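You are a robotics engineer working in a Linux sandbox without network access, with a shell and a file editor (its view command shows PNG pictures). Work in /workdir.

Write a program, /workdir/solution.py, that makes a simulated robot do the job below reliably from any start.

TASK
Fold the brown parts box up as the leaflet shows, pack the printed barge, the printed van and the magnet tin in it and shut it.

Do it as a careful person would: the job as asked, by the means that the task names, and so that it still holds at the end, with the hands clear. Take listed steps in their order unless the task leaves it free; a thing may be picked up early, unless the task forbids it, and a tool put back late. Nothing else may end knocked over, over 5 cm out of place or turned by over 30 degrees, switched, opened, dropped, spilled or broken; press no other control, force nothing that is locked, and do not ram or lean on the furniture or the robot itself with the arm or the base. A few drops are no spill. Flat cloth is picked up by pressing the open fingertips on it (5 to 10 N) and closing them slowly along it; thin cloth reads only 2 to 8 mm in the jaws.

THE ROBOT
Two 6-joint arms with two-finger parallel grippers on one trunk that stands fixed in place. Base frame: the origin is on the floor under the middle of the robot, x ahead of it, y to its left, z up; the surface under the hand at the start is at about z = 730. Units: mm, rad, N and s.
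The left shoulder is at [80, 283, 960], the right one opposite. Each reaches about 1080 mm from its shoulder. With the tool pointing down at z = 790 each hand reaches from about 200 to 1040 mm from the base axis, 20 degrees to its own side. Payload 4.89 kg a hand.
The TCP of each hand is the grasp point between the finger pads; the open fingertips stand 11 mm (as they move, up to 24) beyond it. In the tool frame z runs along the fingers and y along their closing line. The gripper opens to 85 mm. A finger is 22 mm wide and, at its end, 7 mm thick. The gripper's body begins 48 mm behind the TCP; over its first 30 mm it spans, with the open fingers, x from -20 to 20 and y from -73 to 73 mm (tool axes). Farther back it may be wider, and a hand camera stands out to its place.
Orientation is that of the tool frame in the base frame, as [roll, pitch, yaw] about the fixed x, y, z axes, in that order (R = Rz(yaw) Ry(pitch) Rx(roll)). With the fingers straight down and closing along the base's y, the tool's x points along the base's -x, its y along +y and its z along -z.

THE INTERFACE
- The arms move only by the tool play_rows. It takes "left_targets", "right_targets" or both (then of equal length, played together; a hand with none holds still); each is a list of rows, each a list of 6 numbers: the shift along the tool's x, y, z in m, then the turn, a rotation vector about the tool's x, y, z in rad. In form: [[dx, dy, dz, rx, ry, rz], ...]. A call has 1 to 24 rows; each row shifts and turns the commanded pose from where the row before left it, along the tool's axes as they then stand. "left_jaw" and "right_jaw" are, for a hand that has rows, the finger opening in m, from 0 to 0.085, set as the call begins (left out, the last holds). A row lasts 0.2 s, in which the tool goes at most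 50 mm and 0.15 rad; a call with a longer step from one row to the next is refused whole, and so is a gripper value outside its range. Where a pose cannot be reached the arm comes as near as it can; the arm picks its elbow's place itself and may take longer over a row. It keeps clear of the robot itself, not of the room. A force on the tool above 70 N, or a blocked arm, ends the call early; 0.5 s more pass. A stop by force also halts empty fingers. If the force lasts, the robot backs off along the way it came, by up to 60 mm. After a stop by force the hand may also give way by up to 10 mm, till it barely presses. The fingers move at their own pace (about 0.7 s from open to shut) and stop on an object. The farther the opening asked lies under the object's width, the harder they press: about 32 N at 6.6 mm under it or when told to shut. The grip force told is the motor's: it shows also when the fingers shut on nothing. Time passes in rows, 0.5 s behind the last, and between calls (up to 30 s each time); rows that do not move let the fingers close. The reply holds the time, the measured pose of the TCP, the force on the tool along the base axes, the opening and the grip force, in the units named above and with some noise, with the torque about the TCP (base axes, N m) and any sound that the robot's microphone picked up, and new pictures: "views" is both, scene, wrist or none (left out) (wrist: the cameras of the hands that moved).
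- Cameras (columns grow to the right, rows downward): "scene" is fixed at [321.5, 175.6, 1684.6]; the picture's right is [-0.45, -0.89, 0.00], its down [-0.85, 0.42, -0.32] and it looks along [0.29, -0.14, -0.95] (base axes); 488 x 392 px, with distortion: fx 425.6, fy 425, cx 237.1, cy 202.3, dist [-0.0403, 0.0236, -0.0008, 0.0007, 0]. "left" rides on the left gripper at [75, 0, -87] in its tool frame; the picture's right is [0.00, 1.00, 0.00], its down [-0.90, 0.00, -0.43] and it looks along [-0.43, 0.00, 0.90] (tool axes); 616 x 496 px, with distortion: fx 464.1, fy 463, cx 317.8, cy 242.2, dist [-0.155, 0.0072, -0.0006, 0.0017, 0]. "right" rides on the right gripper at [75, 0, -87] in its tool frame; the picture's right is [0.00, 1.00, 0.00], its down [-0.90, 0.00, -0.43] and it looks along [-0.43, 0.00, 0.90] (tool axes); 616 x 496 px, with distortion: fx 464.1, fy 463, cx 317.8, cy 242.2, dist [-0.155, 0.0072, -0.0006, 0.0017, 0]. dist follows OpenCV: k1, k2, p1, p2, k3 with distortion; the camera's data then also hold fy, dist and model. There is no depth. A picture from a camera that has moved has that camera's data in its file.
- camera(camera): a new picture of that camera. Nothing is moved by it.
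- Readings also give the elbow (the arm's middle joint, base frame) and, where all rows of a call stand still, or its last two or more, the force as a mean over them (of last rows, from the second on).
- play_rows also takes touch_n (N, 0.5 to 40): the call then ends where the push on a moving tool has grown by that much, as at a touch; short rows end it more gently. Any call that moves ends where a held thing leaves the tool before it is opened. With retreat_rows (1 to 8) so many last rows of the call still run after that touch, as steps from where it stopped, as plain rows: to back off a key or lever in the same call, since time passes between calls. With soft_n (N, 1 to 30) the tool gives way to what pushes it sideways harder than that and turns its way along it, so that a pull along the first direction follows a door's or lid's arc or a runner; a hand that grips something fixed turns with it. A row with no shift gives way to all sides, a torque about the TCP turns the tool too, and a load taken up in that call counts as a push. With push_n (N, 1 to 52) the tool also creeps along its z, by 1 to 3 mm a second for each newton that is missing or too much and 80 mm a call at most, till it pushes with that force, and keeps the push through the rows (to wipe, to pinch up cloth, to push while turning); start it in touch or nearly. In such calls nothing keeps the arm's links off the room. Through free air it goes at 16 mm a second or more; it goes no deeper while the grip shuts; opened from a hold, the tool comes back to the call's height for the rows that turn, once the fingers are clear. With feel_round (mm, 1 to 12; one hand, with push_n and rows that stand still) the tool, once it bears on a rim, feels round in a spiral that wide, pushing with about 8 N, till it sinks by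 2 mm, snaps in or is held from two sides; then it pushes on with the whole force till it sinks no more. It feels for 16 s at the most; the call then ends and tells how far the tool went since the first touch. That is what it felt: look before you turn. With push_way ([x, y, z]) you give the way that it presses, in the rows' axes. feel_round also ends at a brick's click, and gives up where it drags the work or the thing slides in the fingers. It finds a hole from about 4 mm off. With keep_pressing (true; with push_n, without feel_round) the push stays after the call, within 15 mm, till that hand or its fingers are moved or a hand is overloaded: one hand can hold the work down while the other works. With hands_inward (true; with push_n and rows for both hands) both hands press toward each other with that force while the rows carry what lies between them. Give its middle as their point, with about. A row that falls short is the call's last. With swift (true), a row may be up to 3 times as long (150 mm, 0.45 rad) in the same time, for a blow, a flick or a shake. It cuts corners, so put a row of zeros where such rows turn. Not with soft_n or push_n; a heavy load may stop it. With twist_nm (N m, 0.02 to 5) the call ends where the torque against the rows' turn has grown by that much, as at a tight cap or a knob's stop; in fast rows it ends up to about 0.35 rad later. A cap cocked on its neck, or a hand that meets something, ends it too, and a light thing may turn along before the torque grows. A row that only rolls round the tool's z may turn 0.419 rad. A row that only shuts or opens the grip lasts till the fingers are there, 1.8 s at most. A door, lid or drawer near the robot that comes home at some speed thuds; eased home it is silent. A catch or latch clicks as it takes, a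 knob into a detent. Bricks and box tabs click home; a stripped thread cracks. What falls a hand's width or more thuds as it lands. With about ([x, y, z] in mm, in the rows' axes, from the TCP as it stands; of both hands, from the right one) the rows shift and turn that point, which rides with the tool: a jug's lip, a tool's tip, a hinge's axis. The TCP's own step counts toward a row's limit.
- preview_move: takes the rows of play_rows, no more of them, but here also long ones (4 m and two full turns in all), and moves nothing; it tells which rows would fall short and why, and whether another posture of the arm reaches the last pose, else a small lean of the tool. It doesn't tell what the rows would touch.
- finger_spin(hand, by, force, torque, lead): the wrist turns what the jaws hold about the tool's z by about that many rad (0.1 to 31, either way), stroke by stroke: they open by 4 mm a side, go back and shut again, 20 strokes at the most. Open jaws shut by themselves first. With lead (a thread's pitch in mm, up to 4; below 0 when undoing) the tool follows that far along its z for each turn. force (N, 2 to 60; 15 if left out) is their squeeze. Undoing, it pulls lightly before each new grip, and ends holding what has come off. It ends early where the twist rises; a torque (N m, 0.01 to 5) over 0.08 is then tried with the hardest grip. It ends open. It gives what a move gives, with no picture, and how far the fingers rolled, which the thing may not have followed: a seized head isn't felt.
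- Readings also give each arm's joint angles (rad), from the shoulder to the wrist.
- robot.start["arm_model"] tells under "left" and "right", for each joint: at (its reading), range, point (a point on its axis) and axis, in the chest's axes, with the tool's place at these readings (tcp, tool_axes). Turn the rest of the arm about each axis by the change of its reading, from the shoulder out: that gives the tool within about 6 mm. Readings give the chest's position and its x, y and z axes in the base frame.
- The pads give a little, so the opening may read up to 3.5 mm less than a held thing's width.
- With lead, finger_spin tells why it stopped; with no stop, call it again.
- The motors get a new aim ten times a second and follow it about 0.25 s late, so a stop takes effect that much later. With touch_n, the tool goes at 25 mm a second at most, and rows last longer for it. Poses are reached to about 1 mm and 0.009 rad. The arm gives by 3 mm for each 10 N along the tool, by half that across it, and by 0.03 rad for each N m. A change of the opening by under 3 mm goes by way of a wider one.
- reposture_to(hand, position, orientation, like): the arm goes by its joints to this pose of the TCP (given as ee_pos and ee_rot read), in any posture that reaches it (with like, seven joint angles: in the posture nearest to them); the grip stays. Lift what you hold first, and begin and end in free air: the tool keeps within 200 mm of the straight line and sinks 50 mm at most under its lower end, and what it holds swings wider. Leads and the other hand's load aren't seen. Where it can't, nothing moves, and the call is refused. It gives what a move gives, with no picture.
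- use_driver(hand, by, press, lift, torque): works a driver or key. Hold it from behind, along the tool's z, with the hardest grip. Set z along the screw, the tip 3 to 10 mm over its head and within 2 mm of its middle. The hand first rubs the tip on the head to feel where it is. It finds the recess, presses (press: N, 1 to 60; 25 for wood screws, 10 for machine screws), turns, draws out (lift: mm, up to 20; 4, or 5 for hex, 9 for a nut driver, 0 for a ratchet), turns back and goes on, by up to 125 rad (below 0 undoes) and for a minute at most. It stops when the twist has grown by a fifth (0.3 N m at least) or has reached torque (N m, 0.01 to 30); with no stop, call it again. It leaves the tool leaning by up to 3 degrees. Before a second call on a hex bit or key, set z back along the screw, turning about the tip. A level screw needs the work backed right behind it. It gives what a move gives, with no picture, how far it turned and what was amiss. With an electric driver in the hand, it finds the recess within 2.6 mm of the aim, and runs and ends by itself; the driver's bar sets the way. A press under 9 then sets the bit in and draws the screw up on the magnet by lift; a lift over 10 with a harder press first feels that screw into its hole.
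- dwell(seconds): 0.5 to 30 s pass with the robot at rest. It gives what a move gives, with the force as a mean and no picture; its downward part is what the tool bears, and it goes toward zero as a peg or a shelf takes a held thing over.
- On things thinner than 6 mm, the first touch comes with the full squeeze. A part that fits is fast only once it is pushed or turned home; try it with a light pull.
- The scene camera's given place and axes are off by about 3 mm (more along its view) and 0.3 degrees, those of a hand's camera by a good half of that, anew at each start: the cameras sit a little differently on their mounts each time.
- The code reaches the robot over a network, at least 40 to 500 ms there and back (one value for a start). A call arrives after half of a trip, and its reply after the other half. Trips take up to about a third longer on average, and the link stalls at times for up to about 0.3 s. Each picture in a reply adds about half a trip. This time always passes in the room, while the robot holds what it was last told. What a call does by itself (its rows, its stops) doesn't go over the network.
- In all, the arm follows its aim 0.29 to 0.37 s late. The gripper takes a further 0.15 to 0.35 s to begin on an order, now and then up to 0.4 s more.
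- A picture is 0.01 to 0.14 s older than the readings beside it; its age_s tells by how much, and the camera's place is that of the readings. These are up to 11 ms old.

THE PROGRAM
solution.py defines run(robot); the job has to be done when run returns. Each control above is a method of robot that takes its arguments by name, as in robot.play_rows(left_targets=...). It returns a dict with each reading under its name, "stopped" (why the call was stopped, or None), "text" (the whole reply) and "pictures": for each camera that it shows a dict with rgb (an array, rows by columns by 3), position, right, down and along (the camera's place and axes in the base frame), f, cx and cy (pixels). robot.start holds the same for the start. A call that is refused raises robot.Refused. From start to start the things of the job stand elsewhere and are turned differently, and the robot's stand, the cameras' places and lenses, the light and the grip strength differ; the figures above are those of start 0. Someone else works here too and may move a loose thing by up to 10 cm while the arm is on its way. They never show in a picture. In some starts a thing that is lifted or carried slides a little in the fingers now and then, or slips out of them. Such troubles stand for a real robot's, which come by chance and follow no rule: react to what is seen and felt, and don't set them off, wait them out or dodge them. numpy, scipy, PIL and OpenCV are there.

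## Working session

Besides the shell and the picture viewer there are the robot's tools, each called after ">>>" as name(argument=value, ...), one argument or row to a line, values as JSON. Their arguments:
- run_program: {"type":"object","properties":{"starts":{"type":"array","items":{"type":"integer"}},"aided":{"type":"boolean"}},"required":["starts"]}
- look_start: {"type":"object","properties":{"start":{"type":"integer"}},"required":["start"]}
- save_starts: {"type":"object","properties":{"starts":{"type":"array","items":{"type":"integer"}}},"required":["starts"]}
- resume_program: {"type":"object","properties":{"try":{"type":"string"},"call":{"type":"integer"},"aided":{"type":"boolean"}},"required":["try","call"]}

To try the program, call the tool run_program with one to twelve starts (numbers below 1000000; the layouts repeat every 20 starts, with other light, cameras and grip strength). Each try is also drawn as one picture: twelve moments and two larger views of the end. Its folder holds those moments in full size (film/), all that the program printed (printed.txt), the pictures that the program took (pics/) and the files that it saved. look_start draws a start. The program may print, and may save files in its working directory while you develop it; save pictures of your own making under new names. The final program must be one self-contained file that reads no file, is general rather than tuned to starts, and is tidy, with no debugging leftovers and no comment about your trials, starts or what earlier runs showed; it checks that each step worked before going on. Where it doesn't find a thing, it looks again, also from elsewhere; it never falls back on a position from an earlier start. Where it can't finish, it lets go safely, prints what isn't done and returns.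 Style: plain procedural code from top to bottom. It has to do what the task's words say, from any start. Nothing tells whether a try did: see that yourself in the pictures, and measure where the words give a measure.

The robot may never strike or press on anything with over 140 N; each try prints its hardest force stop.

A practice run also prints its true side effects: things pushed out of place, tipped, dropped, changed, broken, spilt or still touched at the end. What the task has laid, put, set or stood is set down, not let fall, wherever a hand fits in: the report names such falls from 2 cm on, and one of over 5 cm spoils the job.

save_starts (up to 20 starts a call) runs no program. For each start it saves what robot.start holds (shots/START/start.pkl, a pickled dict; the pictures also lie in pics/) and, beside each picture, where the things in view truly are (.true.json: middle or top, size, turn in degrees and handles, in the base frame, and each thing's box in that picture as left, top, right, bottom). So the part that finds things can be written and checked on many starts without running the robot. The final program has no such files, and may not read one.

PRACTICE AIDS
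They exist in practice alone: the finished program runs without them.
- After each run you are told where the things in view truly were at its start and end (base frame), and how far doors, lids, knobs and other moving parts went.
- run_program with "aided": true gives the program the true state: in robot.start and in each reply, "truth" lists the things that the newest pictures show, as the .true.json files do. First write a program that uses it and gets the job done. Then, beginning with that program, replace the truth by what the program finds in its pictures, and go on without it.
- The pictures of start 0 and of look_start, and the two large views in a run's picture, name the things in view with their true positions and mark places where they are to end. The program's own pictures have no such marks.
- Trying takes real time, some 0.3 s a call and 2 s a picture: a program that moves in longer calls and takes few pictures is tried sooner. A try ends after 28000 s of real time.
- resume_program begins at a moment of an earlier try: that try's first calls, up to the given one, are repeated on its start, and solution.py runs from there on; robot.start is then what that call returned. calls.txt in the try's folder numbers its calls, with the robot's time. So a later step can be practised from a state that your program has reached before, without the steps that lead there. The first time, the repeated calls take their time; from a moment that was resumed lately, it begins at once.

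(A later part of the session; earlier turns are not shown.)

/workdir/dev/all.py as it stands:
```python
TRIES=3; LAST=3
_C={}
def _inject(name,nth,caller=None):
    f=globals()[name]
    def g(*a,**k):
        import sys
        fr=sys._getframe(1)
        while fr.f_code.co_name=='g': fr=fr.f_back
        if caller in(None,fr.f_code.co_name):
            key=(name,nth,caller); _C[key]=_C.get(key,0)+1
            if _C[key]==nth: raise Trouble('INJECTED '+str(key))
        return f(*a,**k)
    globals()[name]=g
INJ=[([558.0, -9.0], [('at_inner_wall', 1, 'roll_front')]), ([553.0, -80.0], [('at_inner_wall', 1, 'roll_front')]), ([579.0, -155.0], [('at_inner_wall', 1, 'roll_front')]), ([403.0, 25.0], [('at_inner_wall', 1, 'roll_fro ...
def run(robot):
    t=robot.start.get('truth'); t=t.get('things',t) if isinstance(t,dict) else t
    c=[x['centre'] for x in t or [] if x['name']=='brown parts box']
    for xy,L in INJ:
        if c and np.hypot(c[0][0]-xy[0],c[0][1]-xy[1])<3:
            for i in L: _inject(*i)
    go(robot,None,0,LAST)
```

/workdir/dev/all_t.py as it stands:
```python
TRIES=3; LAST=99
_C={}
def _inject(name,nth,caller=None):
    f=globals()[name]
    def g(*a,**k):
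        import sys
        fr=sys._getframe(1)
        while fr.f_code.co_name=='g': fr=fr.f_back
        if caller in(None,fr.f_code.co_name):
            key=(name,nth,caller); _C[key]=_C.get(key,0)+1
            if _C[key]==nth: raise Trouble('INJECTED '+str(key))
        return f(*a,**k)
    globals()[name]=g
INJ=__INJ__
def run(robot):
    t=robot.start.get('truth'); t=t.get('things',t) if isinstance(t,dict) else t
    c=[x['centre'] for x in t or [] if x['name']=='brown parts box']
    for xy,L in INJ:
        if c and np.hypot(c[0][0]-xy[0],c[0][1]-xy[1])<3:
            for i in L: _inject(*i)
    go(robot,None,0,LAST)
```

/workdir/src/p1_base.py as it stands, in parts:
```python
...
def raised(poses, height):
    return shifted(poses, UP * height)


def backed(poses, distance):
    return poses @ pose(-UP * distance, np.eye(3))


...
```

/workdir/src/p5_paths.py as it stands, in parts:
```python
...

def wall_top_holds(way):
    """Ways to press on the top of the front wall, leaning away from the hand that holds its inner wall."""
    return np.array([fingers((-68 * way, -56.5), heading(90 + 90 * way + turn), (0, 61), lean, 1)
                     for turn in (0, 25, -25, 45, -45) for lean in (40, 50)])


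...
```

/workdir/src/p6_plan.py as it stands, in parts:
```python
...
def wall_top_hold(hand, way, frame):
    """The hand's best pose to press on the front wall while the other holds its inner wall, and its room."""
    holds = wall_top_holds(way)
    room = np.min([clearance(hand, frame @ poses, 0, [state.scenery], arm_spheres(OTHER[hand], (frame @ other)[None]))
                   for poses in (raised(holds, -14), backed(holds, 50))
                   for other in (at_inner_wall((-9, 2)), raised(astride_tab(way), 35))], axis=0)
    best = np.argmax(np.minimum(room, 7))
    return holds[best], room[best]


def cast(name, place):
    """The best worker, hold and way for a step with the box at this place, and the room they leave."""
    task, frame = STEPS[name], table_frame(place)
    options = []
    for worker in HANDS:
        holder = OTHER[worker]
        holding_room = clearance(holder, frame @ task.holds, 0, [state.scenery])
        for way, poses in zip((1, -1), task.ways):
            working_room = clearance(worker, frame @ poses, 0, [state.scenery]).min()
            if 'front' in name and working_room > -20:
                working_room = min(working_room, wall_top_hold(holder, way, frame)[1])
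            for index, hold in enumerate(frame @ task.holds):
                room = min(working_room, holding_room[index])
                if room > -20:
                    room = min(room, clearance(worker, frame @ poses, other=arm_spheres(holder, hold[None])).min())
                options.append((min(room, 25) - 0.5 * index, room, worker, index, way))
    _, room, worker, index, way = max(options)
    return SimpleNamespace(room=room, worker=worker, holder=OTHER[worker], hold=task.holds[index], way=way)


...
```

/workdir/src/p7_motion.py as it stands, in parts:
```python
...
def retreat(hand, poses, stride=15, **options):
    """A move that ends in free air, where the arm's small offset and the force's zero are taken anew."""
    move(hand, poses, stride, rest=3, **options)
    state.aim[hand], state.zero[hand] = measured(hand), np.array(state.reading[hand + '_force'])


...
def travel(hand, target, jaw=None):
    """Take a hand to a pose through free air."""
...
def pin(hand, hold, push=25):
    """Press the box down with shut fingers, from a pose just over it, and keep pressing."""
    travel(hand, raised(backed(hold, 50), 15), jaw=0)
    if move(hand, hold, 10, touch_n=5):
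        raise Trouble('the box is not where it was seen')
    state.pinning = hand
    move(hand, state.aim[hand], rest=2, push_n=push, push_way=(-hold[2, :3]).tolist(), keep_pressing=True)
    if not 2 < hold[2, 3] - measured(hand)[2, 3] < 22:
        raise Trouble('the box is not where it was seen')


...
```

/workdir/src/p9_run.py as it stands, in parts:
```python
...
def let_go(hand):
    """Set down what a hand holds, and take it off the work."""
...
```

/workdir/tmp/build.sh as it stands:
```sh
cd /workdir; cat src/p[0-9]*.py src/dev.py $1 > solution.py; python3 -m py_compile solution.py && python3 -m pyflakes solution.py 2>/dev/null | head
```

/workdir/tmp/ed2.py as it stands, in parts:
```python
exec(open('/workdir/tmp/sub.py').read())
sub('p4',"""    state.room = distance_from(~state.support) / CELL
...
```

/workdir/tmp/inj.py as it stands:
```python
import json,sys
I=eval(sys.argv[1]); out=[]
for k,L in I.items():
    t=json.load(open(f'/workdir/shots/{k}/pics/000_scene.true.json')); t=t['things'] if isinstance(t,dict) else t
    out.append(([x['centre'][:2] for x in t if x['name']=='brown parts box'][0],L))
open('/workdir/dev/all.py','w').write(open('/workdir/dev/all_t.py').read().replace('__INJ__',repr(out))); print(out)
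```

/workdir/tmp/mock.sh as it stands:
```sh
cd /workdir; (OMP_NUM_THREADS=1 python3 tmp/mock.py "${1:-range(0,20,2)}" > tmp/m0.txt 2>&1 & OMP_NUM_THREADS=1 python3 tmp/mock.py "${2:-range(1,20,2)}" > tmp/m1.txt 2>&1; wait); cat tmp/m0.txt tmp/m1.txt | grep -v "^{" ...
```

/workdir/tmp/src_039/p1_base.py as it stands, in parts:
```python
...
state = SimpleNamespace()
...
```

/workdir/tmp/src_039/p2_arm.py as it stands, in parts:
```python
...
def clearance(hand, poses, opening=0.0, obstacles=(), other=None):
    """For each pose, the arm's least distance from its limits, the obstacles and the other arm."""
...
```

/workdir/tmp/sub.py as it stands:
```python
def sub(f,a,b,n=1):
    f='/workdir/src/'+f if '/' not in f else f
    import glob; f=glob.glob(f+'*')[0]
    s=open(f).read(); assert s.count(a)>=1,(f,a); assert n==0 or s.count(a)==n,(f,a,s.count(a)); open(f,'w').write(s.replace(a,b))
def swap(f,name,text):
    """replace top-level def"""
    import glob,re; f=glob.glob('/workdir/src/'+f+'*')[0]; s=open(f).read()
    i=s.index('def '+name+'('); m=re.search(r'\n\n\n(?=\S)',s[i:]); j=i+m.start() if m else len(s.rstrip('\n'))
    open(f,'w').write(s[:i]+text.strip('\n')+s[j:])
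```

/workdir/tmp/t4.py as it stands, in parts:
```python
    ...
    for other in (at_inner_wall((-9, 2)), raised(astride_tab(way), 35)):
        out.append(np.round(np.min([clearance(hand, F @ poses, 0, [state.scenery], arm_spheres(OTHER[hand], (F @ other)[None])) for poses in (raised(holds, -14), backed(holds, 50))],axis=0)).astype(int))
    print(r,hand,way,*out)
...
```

```bash
cd /workdir; python3 - <<'EOF'
exec(open('/workdir/tmp/sub.py').read())
sub('p6',"""    best = np.argmax(np.minimum(room, 7))
    return holds[best], room[best]""","""    return holds[np.argmax(np.minimum(room, 3))], room.max()""")
sub('p6',"""        holding_room = clearance(holder, frame @ task.holds, 0, [state.scenery])
""","""        holding_room = np.minimum(*(clearance(holder, frame @ poses, 0, [state.scenery])
                                    for poses in (task.holds, approach(task.holds))))
""")
sub('p6',"for poses in (raised(holds, -14), backed(holds, 50))","for poses in (raised(holds, -14), approach(holds))")
sub('p7',"travel(hand, raised(backed(hold, 50), 15), jaw=0)","travel(hand, approach(hold), jaw=0)")
sub('p5',"def wall_top_holds(","def approach(hold):\n    return raised(backed(hold, 50), 15)\n\n\ndef wall_top_holds(")
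EOF
timeout 570 sh tmp/mock.sh | cut -c1-250
```

```text
0 ok 979s 321 calls ['barge[-105.  -90.]', 'slide[ 0.  0. 20.]'] {'pin<fold_front': (-4, 'l arm 5 at [501.  41. 815.] barge')} 11s
1 ok 896s 298 calls ['slide[-75. -45.   0.]'] {'pin<fold_front': (-6, 'l arm 5 at [465.   5. 817.] None'), 'leave_inner_wall<fold_front': (-5, 'r arm 8 at [528. -39. 750.] None')} 3s
2 ok 956s 310 calls ['slide[-60.  45. -40.]', 'slide[-15.   0.   0.]'] {'pin<fold_front': (-6, 'l arm 5 at [434.  38. 817.] tin'), 'leave_inner_wall<fold_front': (-5, 'r arm 8 at [451. -37. 750.] tin')} 13s
3 ok 981s 321 calls ['slide[-60. -75.   0.]', 'slide[-15. 105.  40.]'] {'pin<fold_front': (-6, 'r arm 5 at [619. 111. 817.] tin'), 'leave_inner_wall<fold_front': (-5, 'l arm 8 at [555. 152. 750.] tin')} 11s
4 ok 940s 308 calls ['slide[45. 60.  0.]', 'slide[-75. -45.   0.]'] {'pin<fold_front': (-6, 'l arm 5 at [530. -97. 817.] tin'), 'leave_inner_wall<fold_front': (-5, 'r arm 8 at [ 599. -129.  750.] tin')} 4s
5 ok 941s 305 calls ['slide[-60.   0.   0.]'] {'pin<fold_front': (-6, 'l arm 5 at [524. 127. 817.] tin'), 'leave_inner_wall<fold_front': (-5, 'r arm 8 at [552.  55. 750.] tin')} 4s
6 ok 880s 295 calls [] {'pin<fold_front': (-4, 'l arm 5 at [505. -94. 815.] tin'), 'retreat<withdraw': (-14, 'r reach spin138 at [775.  48. 909.] tin'), 'retreat<travel': (-12, 'r reach spin133 at [697.  24. 975.] tin')} 3s
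7 ok 938s 310 calls ['slide[30. 15. 20.]', 'slide[-30.   0.   0.]'] {'pin<fold_front': (-6, 'l arm 5 at [470. -10. 817.] tin'), 'leave_inner_wall<fold_front': (-5, 'r arm 8 at [523. -66. 750.] tin')} 5s
8 ok 910s 302 calls ['slide[-15.  30.   0.]', 'slide[-45. -30.   0.]'] {'pin<fold_front': (-6, 'l arm 5 at [517. -36. 817.] tin'), 'leave_inner_wall<fold_front': (-5, 'r arm 8 at [589. -63. 750.] tin')} 4s
9 ok 941s 310 calls ['slide[-75. -15.   0.]', 'slide[15. 30.  0.]'] {'pin<fold_front': (-6, 'r arm 5 at [748.  70. 817.] tin'), 'leave_inner_wall<fold_front': (-5, 'l arm 8 at [695. 125. 750.] tin')} 5s
10 ok 951s 310 calls ['slide[ 15. -90.   0.]'] {'pin<fold_front': (-4, 'l arm 5 at [528.  32. 815.] tin')} 7s
11 ok 983s 318 calls ['slide[  0. -45.   0.]', 'slide[-75.   0.   0.]', 'tin[-30.   0.]'] {'pin<fold_front': (-6, 'l arm 5 at [550.  77. 817.] tin'), 'leave_inner_wall<fold_front': (-5, 'r arm 8 at [590.  11. 750.] tin')} 4s
12 ok 929s 307 calls ['slide[-15. -15.   0.]', 'slide[-60. -15.   0.]'] {'pin<fold_front': (-6, 'l arm 5 at [493. -96. 817.] tin'), 'leave_inner_wall<fold_front': (-5, 'r arm 8 at [ 545. -152.  750.] tin')} 5s
13 ok 949s 311 calls ['slide[  0. -15.  20.]', 'slide[-30. -45.   0.]'] {'pin<fold_front': (-6, 'l arm 5 at [316.  45. 817.] tin'), 'leave_inner_wall<fold_front': (-5, 'r arm 8 at [367. -12. 750.] tin')} 7s
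14 ok 978s 322 calls ['slide[-15. -15.   0.]', 'slide[-105.  -30.   20.]', 'van[-90. -30.]'] {'pin<fold_front': (-6, 'l arm 5 at [621. -14. 817.] tin'), 'leave_inner_wall<fold_front': (-5, 'r arm 8 at [656. -83. 750.] tin')} 9s
15 ok 1048s 338 calls ['slide[120. 135.  20.]', 'barge[ 150. -330.]', 'slide[ -75. -165.    0.]'] {'pin<fold_front': (-4, 'l arm 5 at [ 360. -225.  815.] barge')} 53s
16 ok 953s 314 calls ['slide[30. 45.  0.]', 'slide[-30. -75.   0.]', 'van[-15. -15.]'] {'pin<fold_front': (-6, 'l arm 5 at [541. -27. 817.] tin'), 'leave_inner_wall<fold_front': (-5, 'r arm 8 at [602. -73. 750.] tin')} 6s
17 ok 964s 317 calls ['slide[30. 45.  0.]', 'van[ 45. -15.]', 'slide[-60. -60.   0.]'] {'pin<fold_front': (-6, 'l arm 5 at [491.  12. 817.] van'), 'leave_inner_wall<fold_front': (-5, 'r arm 8 at [559. -22. 750.] van')} 38s
18 ok 967s 318 calls ['slide[  0. 105.  40.]', 'tin[-75.   0.]'] {'pin<fold_front': (-6, 'r arm 5 at [690.  21. 817.] tin'), 'leave_inner_wall<fold_front': (-5, 'l arm 8 at [634.  72. 750.] tin')} 6s
19 ok 991s 321 calls ['slide[-90.  15.   0.]', 'barge[ 465. -210.]'] {'pin<fold_front': (-6, 'l arm 9 at [726.  65. 817.] barge'), 'leave_inner_wall<fold_front': (-5, 'r arm 12 at [670.  13. 750.] barge')} 25s
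```

```bash
cd /workdir; python3 tmp/inj.py "{**{k:[('at_inner_wall',1,'roll_front')] for k in (1,2,13)},5:[('unpin',1,'shut_lid')],9:[('lid_is_down',1)],6:[('travel',2,'raise_back_wall')],7:[('ear_path',2,'fold_side')],8:[('fold_over',1,'fold_wing')]}" >/dev/null; sed -i 's/TRIES=3/TRIES=4/' dev/all.py; sh tmp/build.sh dev/all.py; rm -rf tmp/src_044; cp -r src tmp/src_044
```

```text
(no output)
```

>>> run_program(
  starts=[21,22,33,25,29,26,27,28,39,38,30,34],
  aided=true,
)

```text
start 21: the program ran to its end; ended at 1201 s after 387 calls; force stops 0; side effects: none; picture: runs/044_start21/film.png
truly, at the start (base frame, mm): brown parts box middle [558.0, -9.0, 731.0], turned -46.0 degrees; printed barge middle [360.0, 94.0, 739.0], turned 172.0 degrees; brown parts box inside top [559.0, -7.0, 733.0], turned -46.0 degrees; printed van middle [674.0, -198.0, 739.0], turned -97.0 degrees; magnet tin middle [844.0, -260.0, 738.0], turned -115.0 degrees; brown parts box right front ear middle [568.0, -144.0, 731.0], turned to -0.0 degrees (shut 90.0, open 0.0); brown parts box left back ear middle [546.0, 124.0, 731.0], turned to 0.0 degrees (shut 90.0, open 0.0); brown parts box left lid wing middle [613.0, 174.0, 731.0], turned to 0.0 degrees (shut 90.0, open 0.0); brown parts box left side middle [486.0, 66.0, 731.0], turned to 0.0 degrees (shut 90.0, open 0.0); brown parts box back wall middle [619.0, 50.0, 731.0], turned to -0.0 degrees (shut 90.0, open 0.0); brown parts box lid middle [676.0, 105.0, 731.0], turned to -0.0 degrees (shut 90.0, open 0.0); brown parts box inner wall middle [460.0, -103.0, 731.0], turned to 0.0 degrees (shut 90.0, open 0.0); brown parts box right side middle [630.0, -83.0, 731.0], turned to 0.0 degrees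 (shut 90.0, open 0.0); brown parts box wall top middle [479.0, -85.0, 731.0], turned to -0.0 degrees (shut 90.0, open 0.0); brown parts box lid flap middle [729.0, 157.0, 731.0], turned to 0.0 degrees (shut 90.0, open 0.0); brown parts box left front ear middle [423.0, 6.0, 731.0], turned to -0.0 degrees (shut 90.0, open 0.0)
truly, at the end (base frame, mm): brown parts box middle [493.0, -77.0, 731.0], turned -47.0 degrees; brown parts box inside top [494.0, -76.0, 733.0], turned -47.0 degrees
truly, parts that move: brown parts box right front ear turns from 90 (shut) to 0 (open) degrees: -0 at the start, -57 to 160.4 on the way, 89.6 at the end; brown parts box left back ear turns from 90 (shut) to 0 (open) degrees: 0 at the start, -43.1 to 168.2 on the way, 89.4 at the end; brown parts box left lid wing turns from 90 (shut) to 0 (open) degrees: 0 at the start, 0 to 166.1 on the way, 95.7 at the end; brown parts box left side turns from 90 (shut) to 0 (open) degrees: 0 at the start, 0 to 150.2 on the way, 90.3 at the end; brown parts box back wall turns from 90 (shut) to 0 (open) degrees: -0 at the start, -0.8 to 90.6 on the way, 87.1 at the end; brown parts box lid turns from 90 (shut) to 0 (open) degrees: -0 at the start, -0.3 to 92.1 on the way, 92.1 at the end; brown parts box inner wall turns from 90 (shut) to 0 (open) degrees: 0 at the start, 0 to 137.4 on the way, 88 at the end; brown parts box right side turns from 90 (shut) to 0 (open) degrees: 0 at the start, 0 to 154 on the way, 90.4 at the end
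fold_front: INJECTED ('at_inner_wall', 1, 'roll_front')
fold_front: the front wall did not stay folded
pack: the van slipped out of the fingers

start 22: the program ran to its end; ended at 1423 s after 459 calls; force stops 0; side effects: none; picture: runs/044_start22/film.png
truly, at the start (base frame, mm): brown parts box middle [553.0, -80.0, 731.0], turned -48.0 degrees; printed barge middle [508.0, 214.0, 739.0], turned -103.0 degrees; brown parts box inside top [554.0, -78.0, 733.0], turned -48.0 degrees; printed van middle [780.0, -126.0, 739.0], turned -110.0 degrees; magnet tin middle [693.0, -239.0, 738.0], turned -47.0 degrees; parts box leaflet middle [777.0, 238.0, 863.0], turned -31.0 degrees; brown parts box left lid wing middle [614.0, 101.0, 731.0], turned to 0.0 degrees (shut 90.0, open 0.0); brown parts box left back ear middle [546.0, 54.0, 731.0], turned to 0.0 degrees (shut 90.0, open 0.0); brown parts box lid flap middle [730.0, 79.0, 731.0], turned to 0.0 degrees (shut 90.0, open 0.0); brown parts box lid middle [675.0, 29.0, 731.0], turned to -0.0 degrees (shut 90.0, open 0.0); brown parts box right front ear middle [558.0, -215.0, 731.0], turned to -0.0 degrees (shut 90.0, open 0.0); brown parts box back wall middle [616.0, -23.0, 731.0], turned to -0.0 degrees (shut 90.0, open 0.0); brown parts box left side middle [484.0, -2.0, 731.0], turned to 0.0 degrees (shut 90.0, open 0.0); brown parts box right side middle [623.0, -157.0, 731.0], turned to 0.0 degrees (shut 90.0, open 0.0); brown parts box right lid wing middle [739.0, -39.0, 731.0], turned to 0.0 degrees (shut 90.0, open 0.0); yellow tray middle [940.0, -368.0, 742.0], turned -45.0 degrees
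truly, at the end (base frame, mm): brown parts box middle [543.0, -144.0, 731.0], turned -7.0 degrees; brown parts box inside top [543.0, -142.0, 733.0], turned -7.0 degrees
truly, parts that move: brown parts box left lid wing turns from 90 (shut) to 0 (open) degrees: 0 at the start, -0.3 to 170.2 on the way, 97.4 at the end; brown parts box left back ear turns from 90 (shut) to 0 (open) degrees: 0 at the start, -58.4 to 164.8 on the way, 89.4 at the end; brown parts box lid flap turns from 90 (shut) to 0 (open) degrees: 0 at the start, 0 to 102.1 on the way, 85.6 at the end; brown parts box lid turns from 90 (shut) to 0 (open) degrees: -0 at the start, -0.9 to 94 on the way, 94 at the end; brown parts box right front ear turns from 90 (shut) to 0 (open) degrees: -0 at the start, -59.7 to 159.7 on the way, 89.6 at the end; brown parts box back wall turns from 90 (shut) to 0 (open) degrees: -0 at the start, -0.3 to 90.6 on the way, 87.3 at the end; brown parts box left side turns from 90 (shut) to 0 (open) degrees: 0 at the start, 0 to 154.4 on the way, 91.2 at the end; brown parts box right side turns from 90 (shut) to 0 (open) degrees: 0 at the start, 0 to 154.9 on the way, 89.7 at the end
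fold_front: INJECTED ('at_inner_wall', 1, 'roll_front')
fold_front: the front wall is not where it was seen

start 33: the program ran to its end; ended at 1398 s after 439 calls; force stops 0; side effects: none; picture: runs/044_start33/film.png
truly, at the start (base frame, mm): brown parts box middle [403.0, 25.0, 731.0], turned -79.0 degrees; printed barge middle [413.0, 232.0, 739.0], turned -52.0 degrees; brown parts box inside top [404.0, 25.0, 733.0], turned -79.0 degrees; printed van middle [350.0, -232.0, 739.0], turned -60.0 degrees; magnet tin middle [505.0, -166.0, 738.0], turned -91.0 degrees; vat film leaflet middle [814.0, -420.0, 863.0], turned -90.0 degrees; yellow tray middle [455.0, -425.0, 742.0], turned -90.0 degrees; thumb nut middle [483.0, -589.0, 832.0], turned -90.0 degrees; brown parts box right back ear middle [504.0, -62.0, 731.0], turned to 0.0 degrees (shut 90.0, open 0.0); parts box leaflet middle [803.0, 69.0, 863.0], turned -88.0 degrees; brown parts box left lid wing middle [548.0, 148.0, 731.0], turned to 0.0 degrees (shut 90.0, open 0.0); vat frame middle [483.0, -675.0, 809.0], turned -90.0 degrees; brown parts box right lid wing middle [583.0, -36.0, 731.0], turned to 0.0 degrees (shut 90.0, open 0.0); new film middle [473.0, -675.0, 800.0], turned -90.0 degrees; small printer middle [505.0, -675.0, 837.0], turned -90.0 degrees; brown parts box right side middle [422.0, -78.0, 731.0], turned to 0.0 degrees (shut 90.0, open 0.0)
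truly, at the end (base frame, mm): brown parts box middle [367.0, -29.0, 731.0], turned -63.0 degrees; brown parts box inside top [368.0, -28.0, 733.0], turned -63.0 degrees; thumb nut middle [483.0, -589.0, 832.0], turned -90.0 degrees; yellow tray middle [455.0, -425.0, 742.0], turned -90.0 degrees; vat frame middle [483.0, -675.0, 809.0], turned -90.0 degrees; new film middle [473.0, -675.0, 800.0], turned -90.0 degrees; small printer middle [505.0, -675.0, 837.0], turned -90.0 degrees
truly, parts that move: brown parts box right back ear turns from 90 (shut) to 0 (open) degrees: 0 at the start, -52.2 to 165 on the way, 89.4 at the end; brown parts box left lid wing turns from 90 (shut) to 0 (open) degrees: 0 at the start, 0 to 167.1 on the way, 96.2 at the end; brown parts box right lid wing turns from 90 (shut) to 0 (open) degrees: 0 at the start, 0 to 167.3 on the way, 96.2 at the end; brown parts box right side turns from 90 (shut) to 0 (open) degrees: 0 at the start, 0 to 152.6 on the way, 90.6 at the end; brown parts box right front ear turns from 90 (shut) to 0 (open) degrees: -0 at the start, -52.2 to 165.4 on the way, 89.6 at the end; brown parts box back wall turns from 90 (shut) to 0 (open) degrees: -0 at the start, -0.3 to 90.6 on the way, 87 at the end; brown parts box lid turns from 90 (shut) to 0 (open) degrees: -0 at the start, -0.8 to 91.2 on the way, 91.2 at the end; brown parts box left back ear turns from 90 (shut) to 0 (open) degrees: 0 at the start, -66.2 to 164.7 on the way, 89.4 at the end
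fold_front: INJECTED ('at_inner_wall', 1, 'roll_front')
fold_front: the front wall is not where it was seen
fold_front: the inner wall jams

start 25: the program ran to its end; ended at 1095 s after 364 calls; force stops 0; side effects: none; picture: runs/044_start25/film.png
truly, at the start (base frame, mm): brown parts box middle [593.0, 63.0, 731.0], turned -80.0 degrees; printed barge middle [465.0, 215.0, 739.0], turned -133.0 degrees; brown parts box inside top [594.0, 64.0, 733.0], turned -80.0 degrees; printed van middle [744.0, -90.0, 739.0], turned 139.0 degrees; magnet tin middle [872.0, -106.0, 738.0], turned 98.0 degrees; brown parts box right side middle [610.0, -39.0, 731.0], turned to 0.0 degrees (shut 90.0, open 0.0); brown parts box left back ear middle [658.0, 180.0, 731.0], turned to 0.0 degrees (shut 90.0, open 0.0); brown parts box right front ear middle [524.0, -54.0, 731.0], turned to -0.0 degrees (shut 90.0, open 0.0); parts box leaflet middle [856.0, 361.0, 863.0], turned -48.0 degrees; brown parts box left lid wing middle [741.0, 183.0, 731.0], turned to 0.0 degrees (shut 90.0, open 0.0); brown parts box left side middle [576.0, 166.0, 731.0], turned to 0.0 degrees (shut 90.0, open 0.0); brown parts box right back ear middle [692.0, -25.0, 731.0], turned to 0.0 degrees (shut 90.0, open 0.0); brown parts box back wall middle [676.0, 77.0, 731.0], turned to -0.0 degrees (shut 90.0, open 0.0); brown parts box lid middle [754.0, 90.0, 731.0], turned to -0.0 degrees (shut 90.0, open 0.0); brown parts box left front ear middle [490.0, 152.0, 731.0], turned to -0.0 degrees (shut 90.0, open 0.0); brown parts box right lid wing middle [772.0, -2.0, 731.0], turned to 0.0 degrees (shut 90.0, open 0.0)
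truly, at the end (base frame, mm): brown parts box middle [535.0, 76.0, 731.0], turned -81.0 degrees; brown parts box inside top [536.0, 76.0, 733.0], turned -81.0 degrees
truly, parts that move: brown parts box right side turns from 90 (shut) to 0 (open) degrees: 0 at the start, 0 to 153.8 on the way, 90.3 at the end; brown parts box left back ear turns from 90 (shut) to 0 (open) degrees: 0 at the start, -45 to 165.4 on the way, 89.4 at the end; brown parts box right front ear turns from 90 (shut) to 0 (open) degrees: -0 at the start, -56.2 to 163.6 on the way, 89.6 at the end; brown parts box left lid wing turns from 90 (shut) to 0 (open) degrees: 0 at the start, 0 to 167.2 on the way, 95.6 at the end; brown parts box left side turns from 90 (shut) to 0 (open) degrees: 0 at the start, 0 to 150.7 on the way, 89.7 at the end; brown parts box right back ear turns from 90 (shut) to 0 (open) degrees: 0 at the start, -56.2 to 160.2 on the way, 89.4 at the end; brown parts box back wall turns from 90 (shut) to 0 (open) degrees: -0 at the start, -0.1 to 90.6 on the way, 87.3 at the end; brown parts box lid turns from 90 (shut) to 0 (open) degrees: -0 at the start, -0.3 to 94.7 on the way, 94.7 at the end
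shut_lid: INJECTED ('unpin', 1, 'shut_lid')

start 29: the program ran to its end; ended at 1202 s after 393 calls; force stops 0; side effects: none; picture: runs/044_start29/film.png
truly, at the start (base frame, mm): brown parts box middle [735.0, 117.0, 731.0], turned 123.0 degrees; printed barge middle [494.0, 232.0, 739.0], turned -1.0 degrees; brown parts box inside top [734.0, 116.0, 733.0], turned 123.0 degrees; printed van middle [736.0, -180.0, 739.0], turned 60.0 degrees; magnet tin middle [764.0, -88.0, 738.0], turned -96.0 degrees; parts box leaflet middle [918.0, 310.0, 863.0], turned -45.0 degrees; brown parts box right front ear middle [751.0, 251.0, 731.0], turned to -0.0 degrees (shut 90.0, open 0.0); brown parts box right side middle [678.0, 204.0, 731.0], turned to 0.0 degrees (shut 90.0, open 0.0); brown parts box wall top middle [828.0, 177.0, 731.0], turned to -0.0 degrees (shut 90.0, open 0.0); brown parts box front wall middle [806.0, 163.0, 731.0], turned to -0.0 degrees (shut 90.0, open 0.0); brown parts box left lid wing middle [648.0, -52.0, 731.0], turned to 0.0 degrees (shut 90.0, open 0.0); brown parts box inner wall middle [849.0, 191.0, 731.0], turned to 0.0 degrees (shut 90.0, open 0.0); brown parts box right back ear middle [609.0, 158.0, 731.0], turned to 0.0 degrees (shut 90.0, open 0.0); brown parts box lid flap middle [536.0, -13.0, 731.0], turned to 0.0 degrees (shut 90.0, open 0.0); brown parts box lid middle [599.0, 28.0, 731.0], turned to -0.0 degrees (shut 90.0, open 0.0); brown parts box left back ear middle [722.0, -16.0, 731.0], turned to 0.0 degrees (shut 90.0, open 0.0)
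truly, at the end (base frame, mm): brown parts box middle [684.0, 128.0, 731.0], turned 126.0 degrees; brown parts box inside top [683.0, 127.0, 733.0], turned 126.0 degrees
truly, parts that move: brown parts box right front ear turns from 90 (shut) to 0 (open) degrees: -0 at the start, -63.7 to 164.7 on the way, 89.6 at the end; brown parts box right side turns from 90 (shut) to 0 (open) degrees: 0 at the start, 0 to 156.1 on the way, 91.5 at the end; brown parts box wall top turns from 90 (shut) to 0 (open) degrees: -0 at the start, -0 to 86.7 on the way, 79.7 at the end; brown parts box front wall turns from 90 (shut) to 0 (open) degrees: -0 at the start, -0.2 to 90.6 on the way, 89.5 at the end; brown parts box left lid wing turns from 90 (shut) to 0 (open) degrees: 0 at the start, 0 to 169.1 on the way, 97 at the end; brown parts box inner wall turns from 90 (shut) to 0 (open) degrees: 0 at the start, 0 to 107.6 on the way, 99.4 at the end; brown parts box right back ear turns from 90 (shut) to 0 (open) degrees: 0 at the start, -63.7 to 166 on the way, 89.5 at the end; brown parts box lid flap turns from 90 (shut) to 0 (open) degrees: 0 at the start, 0 to 106.5 on the way, 85.8 at the end
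fold_front: the right hand has no free way
shut_lid: INJECTED ('lid_is_down', 1, None)

start 26: the program ran to its end; ended at 1061 s after 354 calls; force stops 0; side effects: none; picture: runs/044_start26/film.png
truly, at the start (base frame, mm): brown parts box middle [600.0, -71.0, 731.0], turned -22.0 degrees; printed barge middle [479.0, 138.0, 739.0], turned 132.0 degrees; brown parts box inside top [601.0, -69.0, 733.0], turned -22.0 degrees; printed van middle [800.0, -114.0, 739.0], turned -150.0 degrees; magnet tin middle [759.0, -343.0, 738.0], turned -76.0 degrees; brown parts box left lid wing middle [576.0, 118.0, 731.0], turned to 0.0 degrees (shut 90.0, open 0.0); brown parts box left back ear middle [536.0, 46.0, 731.0], turned to 0.0 degrees (shut 90.0, open 0.0); brown parts box lid middle [662.0, 80.0, 731.0], turned to -0.0 degrees (shut 90.0, open 0.0); brown parts box lid flap middle [690.0, 149.0, 731.0], turned to 0.0 degrees (shut 90.0, open 0.0); brown parts box back wall middle [632.0, 7.0, 731.0], turned to -0.0 degrees (shut 90.0, open 0.0); brown parts box left side middle [504.0, -31.0, 731.0], turned to 0.0 degrees (shut 90.0, open 0.0); brown parts box inner wall middle [549.0, -196.0, 731.0], turned to 0.0 degrees (shut 90.0, open 0.0); brown parts box wall top middle [559.0, -173.0, 731.0], turned to -0.0 degrees (shut 90.0, open 0.0); brown parts box front wall middle [568.0, -149.0, 731.0], turned to -0.0 degrees (shut 90.0, open 0.0); brown parts box right lid wing middle [749.0, 48.0, 731.0], turned to 0.0 degrees (shut 90.0, open 0.0); parts box leaflet middle [860.0, 228.0, 863.0], turned -46.0 degrees
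truly, at the end (base frame, mm): brown parts box middle [613.0, -148.0, 731.0], turned -22.0 degrees; brown parts box inside top [613.0, -147.0, 733.0], turned -22.0 degrees
truly, parts that move: brown parts box left lid wing turns from 90 (shut) to 0 (open) degrees: 0 at the start, 0 to 167.5 on the way, 96.1 at the end; brown parts box left back ear turns from 90 (shut) to 0 (open) degrees: 0 at the start, -58.8 to 168 on the way, 89.4 at the end; brown parts box lid turns from 90 (shut) to 0 (open) degrees: -0 at the start, -0.2 to 92.2 on the way, 92.2 at the end; brown parts box lid flap turns from 90 (shut) to 0 (open) degrees: 0 at the start, 0 to 112.9 on the way, 87.2 at the end; brown parts box back wall turns from 90 (shut) to 0 (open) degrees: -0 at the start, -0.3 to 90.5 on the way, 87.1 at the end; brown parts box left side turns from 90 (shut) to 0 (open) degrees: 0 at the start, 0 to 154.6 on the way, 91.5 at the end; brown parts box inner wall turns from 90 (shut) to 0 (open) degrees: 0 at the start, 0 to 137.1 on the way, 86.4 at the end; brown parts box wall top turns from 90 (shut) to 0 (open) degrees: -0 at the start, -0 to 95 on the way, 92.7 at the end
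raise_back_wall: INJECTED ('travel', 2, 'raise_back_wall')

start 27: the program ran to its end; ended at 1074 s after 365 calls; force stops 0; side effects: none; picture: runs/044_start27/film.png
truly, at the start (base frame, mm): brown parts box middle [528.0, -57.0, 731.0], turned -78.0 degrees; printed barge middle [587.0, 225.0, 739.0], turned 150.0 degrees; brown parts box inside top [529.0, -57.0, 733.0], turned -78.0 degrees; printed van middle [776.0, -176.0, 739.0], turned 0.0 degrees; magnet tin middle [530.0, -258.0, 738.0], turned 81.0 degrees; brown parts box left back ear middle [588.0, 62.0, 731.0], turned to 0.0 degrees (shut 90.0, open 0.0); brown parts box left lid wing middle [670.0, 69.0, 731.0], turned to 0.0 degrees (shut 90.0, open 0.0); brown parts box left side middle [506.0, 44.0, 731.0], turned to 0.0 degrees (shut 90.0, open 0.0); yellow tray middle [605.0, -475.0, 742.0], turned -90.0 degrees; vat film leaflet middle [964.0, -470.0, 863.0], turned -90.0 degrees; thumb nut middle [633.0, -639.0, 832.0], turned -90.0 degrees; brown parts box back wall middle [610.0, -40.0, 731.0], turned to -0.0 degrees (shut 90.0, open 0.0); brown parts box lid middle [687.0, -23.0, 731.0], turned to -0.0 degrees (shut 90.0, open 0.0); brown parts box left front ear middle [421.0, 26.0, 731.0], turned to -0.0 degrees (shut 90.0, open 0.0); brown parts box lid flap middle [760.0, -7.0, 731.0], turned to 0.0 degrees (shut 90.0, open 0.0); brown parts box right back ear middle [632.0, -141.0, 731.0], turned to 0.0 degrees (shut 90.0, open 0.0)
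truly, at the end (base frame, mm): brown parts box middle [513.0, -42.0, 731.0], turned -65.0 degrees; brown parts box inside top [514.0, -41.0, 733.0], turned -65.0 degrees; thumb nut middle [633.0, -639.0, 832.0], turned -90.0 degrees; yellow tray middle [605.0, -475.0, 742.0], turned -90.0 degrees
truly, parts that move: brown parts box left back ear turns from 90 (shut) to 0 (open) degrees: 0 at the start, -46.5 to 165.5 on the way, 89.4 at the end; brown parts box left lid wing turns from 90 (shut) to 0 (open) degrees: 0 at the start, 0 to 168.3 on the way, 96.1 at the end; brown parts box left side turns from 90 (shut) to 0 (open) degrees: 0 at the start, 0 to 151.1 on the way, 91 at the end; brown parts box back wall turns from 90 (shut) to 0 (open) degrees: -0 at the start, -0.1 to 90.6 on the way, 87.2 at the end; brown parts box lid turns from 90 (shut) to 0 (open) degrees: -0 at the start, -0.2 to 93.5 on the way, 93.5 at the end; brown parts box left front ear turns from 90 (shut) to 0 (open) degrees: -0 at the start, -46.5 to 165.4 on the way, 89.6 at the end; brown parts box lid flap turns from 90 (shut) to 0 (open) degrees: 0 at the start, 0 to 114.2 on the way, 86 at the end; brown parts box right back ear turns from 90 (shut) to 0 (open) degrees: 0 at the start, -60.2 to 160.1 on the way, 89.4 at the end
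fold_side: INJECTED ('ear_path', 2, 'fold_side')

start 28: the program ran to its end; ended at 1124 s after 363 calls; force stops 0; side effects: none; picture: runs/044_start28/film.png
truly, at the start (base frame, mm): brown parts box middle [626.0, -57.0, 731.0], turned -31.0 degrees; printed barge middle [440.0, 83.0, 739.0], turned -97.0 degrees; brown parts box inside top [627.0, -55.0, 733.0], turned -31.0 degrees; printed van middle [789.0, -259.0, 739.0], turned -179.0 degrees; magnet tin middle [808.0, -132.0, 738.0], turned -107.0 degrees; brown parts box right front ear middle [671.0, -185.0, 731.0], turned to -0.0 degrees (shut 90.0, open 0.0); brown parts box left lid wing middle [631.0, 133.0, 731.0], turned to 0.0 degrees (shut 90.0, open 0.0); brown parts box left back ear middle [580.0, 68.0, 731.0], turned to 0.0 degrees (shut 90.0, open 0.0); brown parts box inner wall middle [557.0, -173.0, 731.0], turned to 0.0 degrees (shut 90.0, open 0.0); brown parts box wall top middle [570.0, -151.0, 731.0], turned to -0.0 degrees (shut 90.0, open 0.0); brown parts box left side middle [537.0, -3.0, 731.0], turned to 0.0 degrees (shut 90.0, open 0.0); brown parts box front wall middle [583.0, -129.0, 731.0], turned to -0.0 degrees (shut 90.0, open 0.0); brown parts box lid middle [710.0, 83.0, 731.0], turned to -0.0 degrees (shut 90.0, open 0.0); brown parts box back wall middle [670.0, 15.0, 731.0], turned to -0.0 degrees (shut 90.0, open 0.0); brown parts box right side middle [716.0, -110.0, 731.0], turned to 0.0 degrees (shut 90.0, open 0.0); brown parts box lid flap middle [749.0, 147.0, 731.0], turned to 0.0 degrees (shut 90.0, open 0.0)
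truly, at the end (base frame, mm): brown parts box middle [574.0, -74.0, 731.0], turned -33.0 degrees; brown parts box inside top [575.0, -73.0, 733.0], turned -33.0 degrees
truly, parts that move: brown parts box right front ear turns from 90 (shut) to 0 (open) degrees: -0 at the start, -57.1 to 162.8 on the way, 89.8 at the end; brown parts box left lid wing turns from 90 (shut) to 0 (open) degrees: 0 at the start, 0 to 169.9 on the way, 97.7 at the end; brown parts box left back ear turns from 90 (shut) to 0 (open) degrees: 0 at the start, -54 to 166.1 on the way, 89.4 at the end; brown parts box inner wall turns from 90 (shut) to 0 (open) degrees: 0 at the start, 0 to 138.9 on the way, 87.2 at the end; brown parts box wall top turns from 90 (shut) to 0 (open) degrees: -0 at the start, -0 to 95 on the way, 91.9 at the end; brown parts box left side turns from 90 (shut) to 0 (open) degrees: 0 at the start, 0 to 153.1 on the way, 91.4 at the end; brown parts box front wall turns from 90 (shut) to 0 (open) degrees: -0 at the start, -0.2 to 90.9 on the way, 89.4 at the end; brown parts box lid turns from 90 (shut) to 0 (open) degrees: -0 at the start, -0.2 to 92.3 on the way, 92.3 at the end
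fold_wing: INJECTED ('fold_over', 1, 'fold_wing')

start 39: the program ran to its end; ended at 1159 s after 376 calls; force stops 0; side effects: none; picture: runs/044_start39/film.png
truly, at the start (base frame, mm): brown parts box middle [726.0, 23.0, 731.0], turned 53.0 degrees; printed barge middle [433.0, 63.0, 739.0], turned -16.0 degrees; brown parts box inside top [725.0, 24.0, 733.0], turned 53.0 degrees; printed van middle [821.0, -201.0, 739.0], turned -77.0 degrees; magnet tin middle [701.0, -188.0, 738.0], turned 65.0 degrees; brown parts box right lid wing middle [649.0, 197.0, 731.0], turned to 0.0 degrees (shut 90.0, open 0.0); parts box leaflet middle [880.0, 278.0, 863.0], turned -42.0 degrees; brown parts box right back ear middle [721.0, 157.0, 731.0], turned to 0.0 degrees (shut 90.0, open 0.0); brown parts box lid middle [595.0, 120.0, 731.0], turned to -0.0 degrees (shut 90.0, open 0.0); brown parts box lid flap middle [535.0, 165.0, 731.0], turned to 0.0 degrees (shut 90.0, open 0.0); brown parts box back wall middle [659.0, 73.0, 731.0], turned to -0.0 degrees (shut 90.0, open 0.0); brown parts box right side middle [788.0, 107.0, 731.0], turned to 0.0 degrees (shut 90.0, open 0.0); brown parts box left lid wing middle [537.0, 47.0, 731.0], turned to 0.0 degrees (shut 90.0, open 0.0); brown parts box right front ear middle [858.0, 55.0, 731.0], turned to -0.0 degrees (shut 90.0, open 0.0); brown parts box left back ear middle [597.0, -11.0, 731.0], turned to 0.0 degrees (shut 90.0, open 0.0); brown parts box front wall middle [794.0, -27.0, 731.0], turned to -0.0 degrees (shut 90.0, open 0.0)
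truly, at the end (base frame, mm): brown parts box middle [684.0, 25.0, 731.0], turned 51.0 degrees
truly, parts that move: brown parts box right lid wing turns from 90 (shut) to 0 (open) degrees: 0 at the start, 0 to 170.9 on the way, 98 at the end; brown parts box right back ear turns from 90 (shut) to 0 (open) degrees: 0 at the start, -57 to 159 on the way, 89.4 at the end; brown parts box lid turns from 90 (shut) to 0 (open) degrees: -0 at the start, -0.2 to 91.4 on the way, 91.4 at the end; brown parts box lid flap turns from 90 (shut) to 0 (open) degrees: 0 at the start, 0 to 115.3 on the way, 87.8 at the end; brown parts box back wall turns from 90 (shut) to 0 (open) degrees: -0 at the start, -0.6 to 90.6 on the way, 87.1 at the end; brown parts box right side turns from 90 (shut) to 0 (open) degrees: 0 at the start, 0 to 154.1 on the way, 90.6 at the end; brown parts box left lid wing turns from 90 (shut) to 0 (open) degrees: 0 at the start, 0 to 167.9 on the way, 96.3 at the end; brown parts box right front ear turns from 90 (shut) to 0 (open) degrees: -0 at the start, -57.1 to 164.5 on the way, 89.6 at the end
pack: the tin slipped out of the fingers

start 38: the program ran to its end; ended at 1301 s after 401 calls; force stops 1, the hardest at 70 N; side effects: none; picture: runs/044_start38/film.png
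truly, at the start (base frame, mm): brown parts box middle [600.0, 47.0, 731.0], turned 127.0 degrees; printed barge middle [402.0, 156.0, 739.0], turned -113.0 degrees; brown parts box inside top [599.0, 46.0, 733.0], turned 127.0 degrees; printed van middle [821.0, 76.0, 739.0], turned 130.0 degrees; magnet tin middle [940.0, 43.0, 738.0], turned -134.0 degrees; parts box leaflet middle [886.0, 314.0, 863.0], turned -45.0 degrees; brown parts box right front ear middle [607.0, 183.0, 731.0], turned to -0.0 degrees (shut 90.0, open 0.0); brown parts box left back ear middle [595.0, -86.0, 731.0], turned to 0.0 degrees (shut 90.0, open 0.0); brown parts box left side middle [662.0, -36.0, 731.0], turned to -0.0 degrees (shut 90.0, open 0.0); brown parts box left lid wing middle [523.0, -127.0, 731.0], turned to 0.0 degrees (shut 90.0, open 0.0); brown parts box inner wall middle [709.0, 129.0, 731.0], turned to 0.0 degrees (shut 90.0, open 0.0); brown parts box wall top middle [688.0, 113.0, 731.0], turned to -0.0 degrees (shut 90.0, open 0.0); brown parts box right side middle [538.0, 131.0, 731.0], turned to -0.0 degrees (shut 90.0, open 0.0); brown parts box left front ear middle [732.0, 16.0, 731.0], turned to -0.0 degrees (shut 90.0, open 0.0); brown parts box front wall middle [667.0, 98.0, 731.0], turned to -0.0 degrees (shut 90.0, open 0.0); yellow tray middle [976.0, -262.0, 742.0], turned -45.0 degrees
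truly, at the end (base frame, mm): brown parts box middle [702.0, 106.0, 731.0], turned 152.0 degrees
truly, parts that move: brown parts box right front ear turns from 90 (shut) to 0 (open) degrees: -0 at the start, -51.8 to 164.8 on the way, 89.6 at the end; brown parts box left back ear turns from 90 (shut) to 0 (open) degrees: 0 at the start, -54 to 162.1 on the way, 89.3 at the end; brown parts box left side turns from 90 (shut) to 0 (open) degrees: -0 at the start, -0 to 153.2 on the way, 89.7 at the end; brown parts box left lid wing turns from 90 (shut) to 0 (open) degrees: 0 at the start, 0 to 168.4 on the way, 97.2 at the end; brown parts box inner wall turns from 90 (shut) to 0 (open) degrees: 0 at the start, 0 to 107.8 on the way, 85.8 at the end; brown parts box wall top turns from 90 (shut) to 0 (open) degrees: -0 at the start, -0 to 97.7 on the way, 93.3 at the end; brown parts box right side turns from 90 (shut) to 0 (open) degrees: -0 at the start, -0 to 152.5 on the way, 90.6 at the end; brown parts box left front ear turns from 90 (shut) to 0 (open) degrees: -0 at the start, -54.1 to 160.2 on the way, 89.6 at the end
fold_front: stopped in row 4 (left hand): the force on the tool passed its limit at 70 N (the readings are from after the stop); the commanded pose is now the measured one
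pack: the fingers missed the tin

start 30: the program ran to its end; ended at 1144 s after 355 calls; force stops 0; side effects: none; picture: runs/044_start30/film.png
truly, at the start (base frame, mm): brown parts box middle [593.0, 105.0, 731.0], turned 13.0 degrees; printed barge middle [396.0, 168.0, 739.0], turned -114.0 degrees; brown parts box inside top [593.0, 106.0, 733.0], turned 13.0 degrees; printed van middle [754.0, -138.0, 739.0], turned 134.0 degrees; magnet tin middle [766.0, -24.0, 738.0], turned 137.0 degrees; brown parts box inner wall middle [624.0, -28.0, 731.0], turned to 0.0 degrees (shut 90.0, open 0.0); brown parts box wall top middle [619.0, -3.0, 731.0], turned to -0.0 degrees (shut 90.0, open 0.0); brown parts box front wall middle [613.0, 22.0, 731.0], turned to -0.0 degrees (shut 90.0, open 0.0); brown parts box left front ear middle [512.0, -4.0, 731.0], turned to -0.0 degrees (shut 90.0, open 0.0); brown parts box right front ear middle [715.0, 44.0, 731.0], turned to -0.0 degrees (shut 90.0, open 0.0); brown parts box right lid wing middle [647.0, 287.0, 731.0], turned to 0.0 degrees (shut 90.0, open 0.0); parts box leaflet middle [857.0, 328.0, 863.0], turned -49.0 degrees; brown parts box lid middle [556.0, 264.0, 731.0], turned to -0.0 degrees (shut 90.0, open 0.0); brown parts box right back ear middle [676.0, 210.0, 731.0], turned to 0.0 degrees (shut 90.0, open 0.0); brown parts box lid flap middle [539.0, 336.0, 731.0], turned to 0.0 degrees (shut 90.0, open 0.0); brown parts box back wall middle [574.0, 187.0, 731.0], turned to -0.0 degrees (shut 90.0, open 0.0)
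truly, at the end (base frame, mm): brown parts box middle [619.0, 1.0, 731.0], turned 14.0 degrees; brown parts box inside top [619.0, 3.0, 733.0], turned 14.0 degrees
truly, parts that move: brown parts box inner wall turns from 90 (shut) to 0 (open) degrees: 0 at the start, 0 to 139.2 on the way, 87.4 at the end; brown parts box wall top turns from 90 (shut) to 0 (open) degrees: -0 at the start, -0 to 95.1 on the way, 91.7 at the end; brown parts box front wall turns from 90 (shut) to 0 (open) degrees: -0 at the start, -0.2 to 90.9 on the way, 89.4 at the end; brown parts box left front ear turns from 90 (shut) to 0 (open) degrees: -0 at the start, -59.1 to 163.8 on the way, 89.6 at the end; brown parts box right front ear turns from 90 (shut) to 0 (open) degrees: -0 at the start, -52.6 to 164.8 on the way, 89.6 at the end; brown parts box right lid wing turns from 90 (shut) to 0 (open) degrees: 0 at the start, 0 to 170.7 on the way, 98.3 at the end; brown parts box lid turns from 90 (shut) to 0 (open) degrees: -0 at the start, -0.2 to 92 on the way, 92 at the end; brown parts box right back ear turns from 90 (shut) to 0 (open) degrees: 0 at the start, -52.6 to 162.8 on the way, 89.4 at the end
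pack: the barge slipped out of the fingers

start 34: the program ran to its end; ended at 1076 s after 364 calls; force stops 0; side effects: none; picture: runs/044_start34/film.png
truly, at the start (base frame, mm): brown parts box middle [711.0, -56.0, 731.0], turned -74.0 degrees; printed barge middle [633.0, 168.0, 739.0], turned -128.0 degrees; brown parts box inside top [712.0, -55.0, 733.0], turned -74.0 degrees; printed van middle [1000.0, -129.0, 739.0], turned 139.0 degrees; magnet tin middle [837.0, -254.0, 738.0], turned -71.0 degrees; brown parts box right front ear middle [657.0, -180.0, 731.0], turned to -0.0 degrees (shut 90.0, open 0.0); brown parts box left front ear middle [598.0, 20.0, 731.0], turned to -0.0 degrees (shut 90.0, open 0.0); brown parts box left side middle [682.0, 44.0, 731.0], turned to 0.0 degrees (shut 90.0, open 0.0); brown parts box right side middle [740.0, -156.0, 731.0], turned to 0.0 degrees (shut 90.0, open 0.0); brown parts box left back ear middle [762.0, 67.0, 731.0], turned to 0.0 degrees (shut 90.0, open 0.0); brown parts box right back ear middle [820.0, -132.0, 731.0], turned to 0.0 degrees (shut 90.0, open 0.0); brown parts box wall top middle [605.0, -87.0, 731.0], turned to -0.0 degrees (shut 90.0, open 0.0); brown parts box front wall middle [630.0, -79.0, 731.0], turned to -0.0 degrees (shut 90.0, open 0.0); brown parts box inner wall middle [581.0, -94.0, 731.0], turned to 0.0 degrees (shut 90.0, open 0.0); brown parts box left lid wing middle [844.0, 81.0, 731.0], turned to 0.0 degrees (shut 90.0, open 0.0); brown parts box back wall middle [792.0, -32.0, 731.0], turned to -0.0 degrees (shut 90.0, open 0.0)
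truly, at the end (base frame, mm): brown parts box middle [590.0, -102.0, 731.0], turned -56.0 degrees; brown parts box inside top [592.0, -101.0, 733.0], turned -56.0 degrees
truly, parts that move: brown parts box right front ear turns from 90 (shut) to 0 (open) degrees: -0 at the start, -53.8 to 165.5 on the way, 89.6 at the end; brown parts box left front ear turns from 90 (shut) to 0 (open) degrees: -0 at the start, -48 to 167 on the way, 89.6 at the end; brown parts box left side turns from 90 (shut) to 0 (open) degrees: 0 at the start, 0 to 151.5 on the way, 91 at the end; brown parts box right side turns from 90 (shut) to 0 (open) degrees: 0 at the start, 0 to 153.1 on the way, 91.1 at the end; brown parts box left back ear turns from 90 (shut) to 0 (open) degrees: 0 at the start, -48 to 168.8 on the way, 89.4 at the end; brown parts box right back ear turns from 90 (shut) to 0 (open) degrees: 0 at the start, -53.7 to 161.4 on the way, 89.4 at the end; brown parts box wall top turns from 90 (shut) to 0 (open) degrees: -0 at the start, -0 to 94.6 on the way, 92.3 at the end; brown parts box front wall turns from 90 (shut) to 0 (open) degrees: -0 at the start, -0.1 to 90.8 on the way, 89.4 at the end
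```

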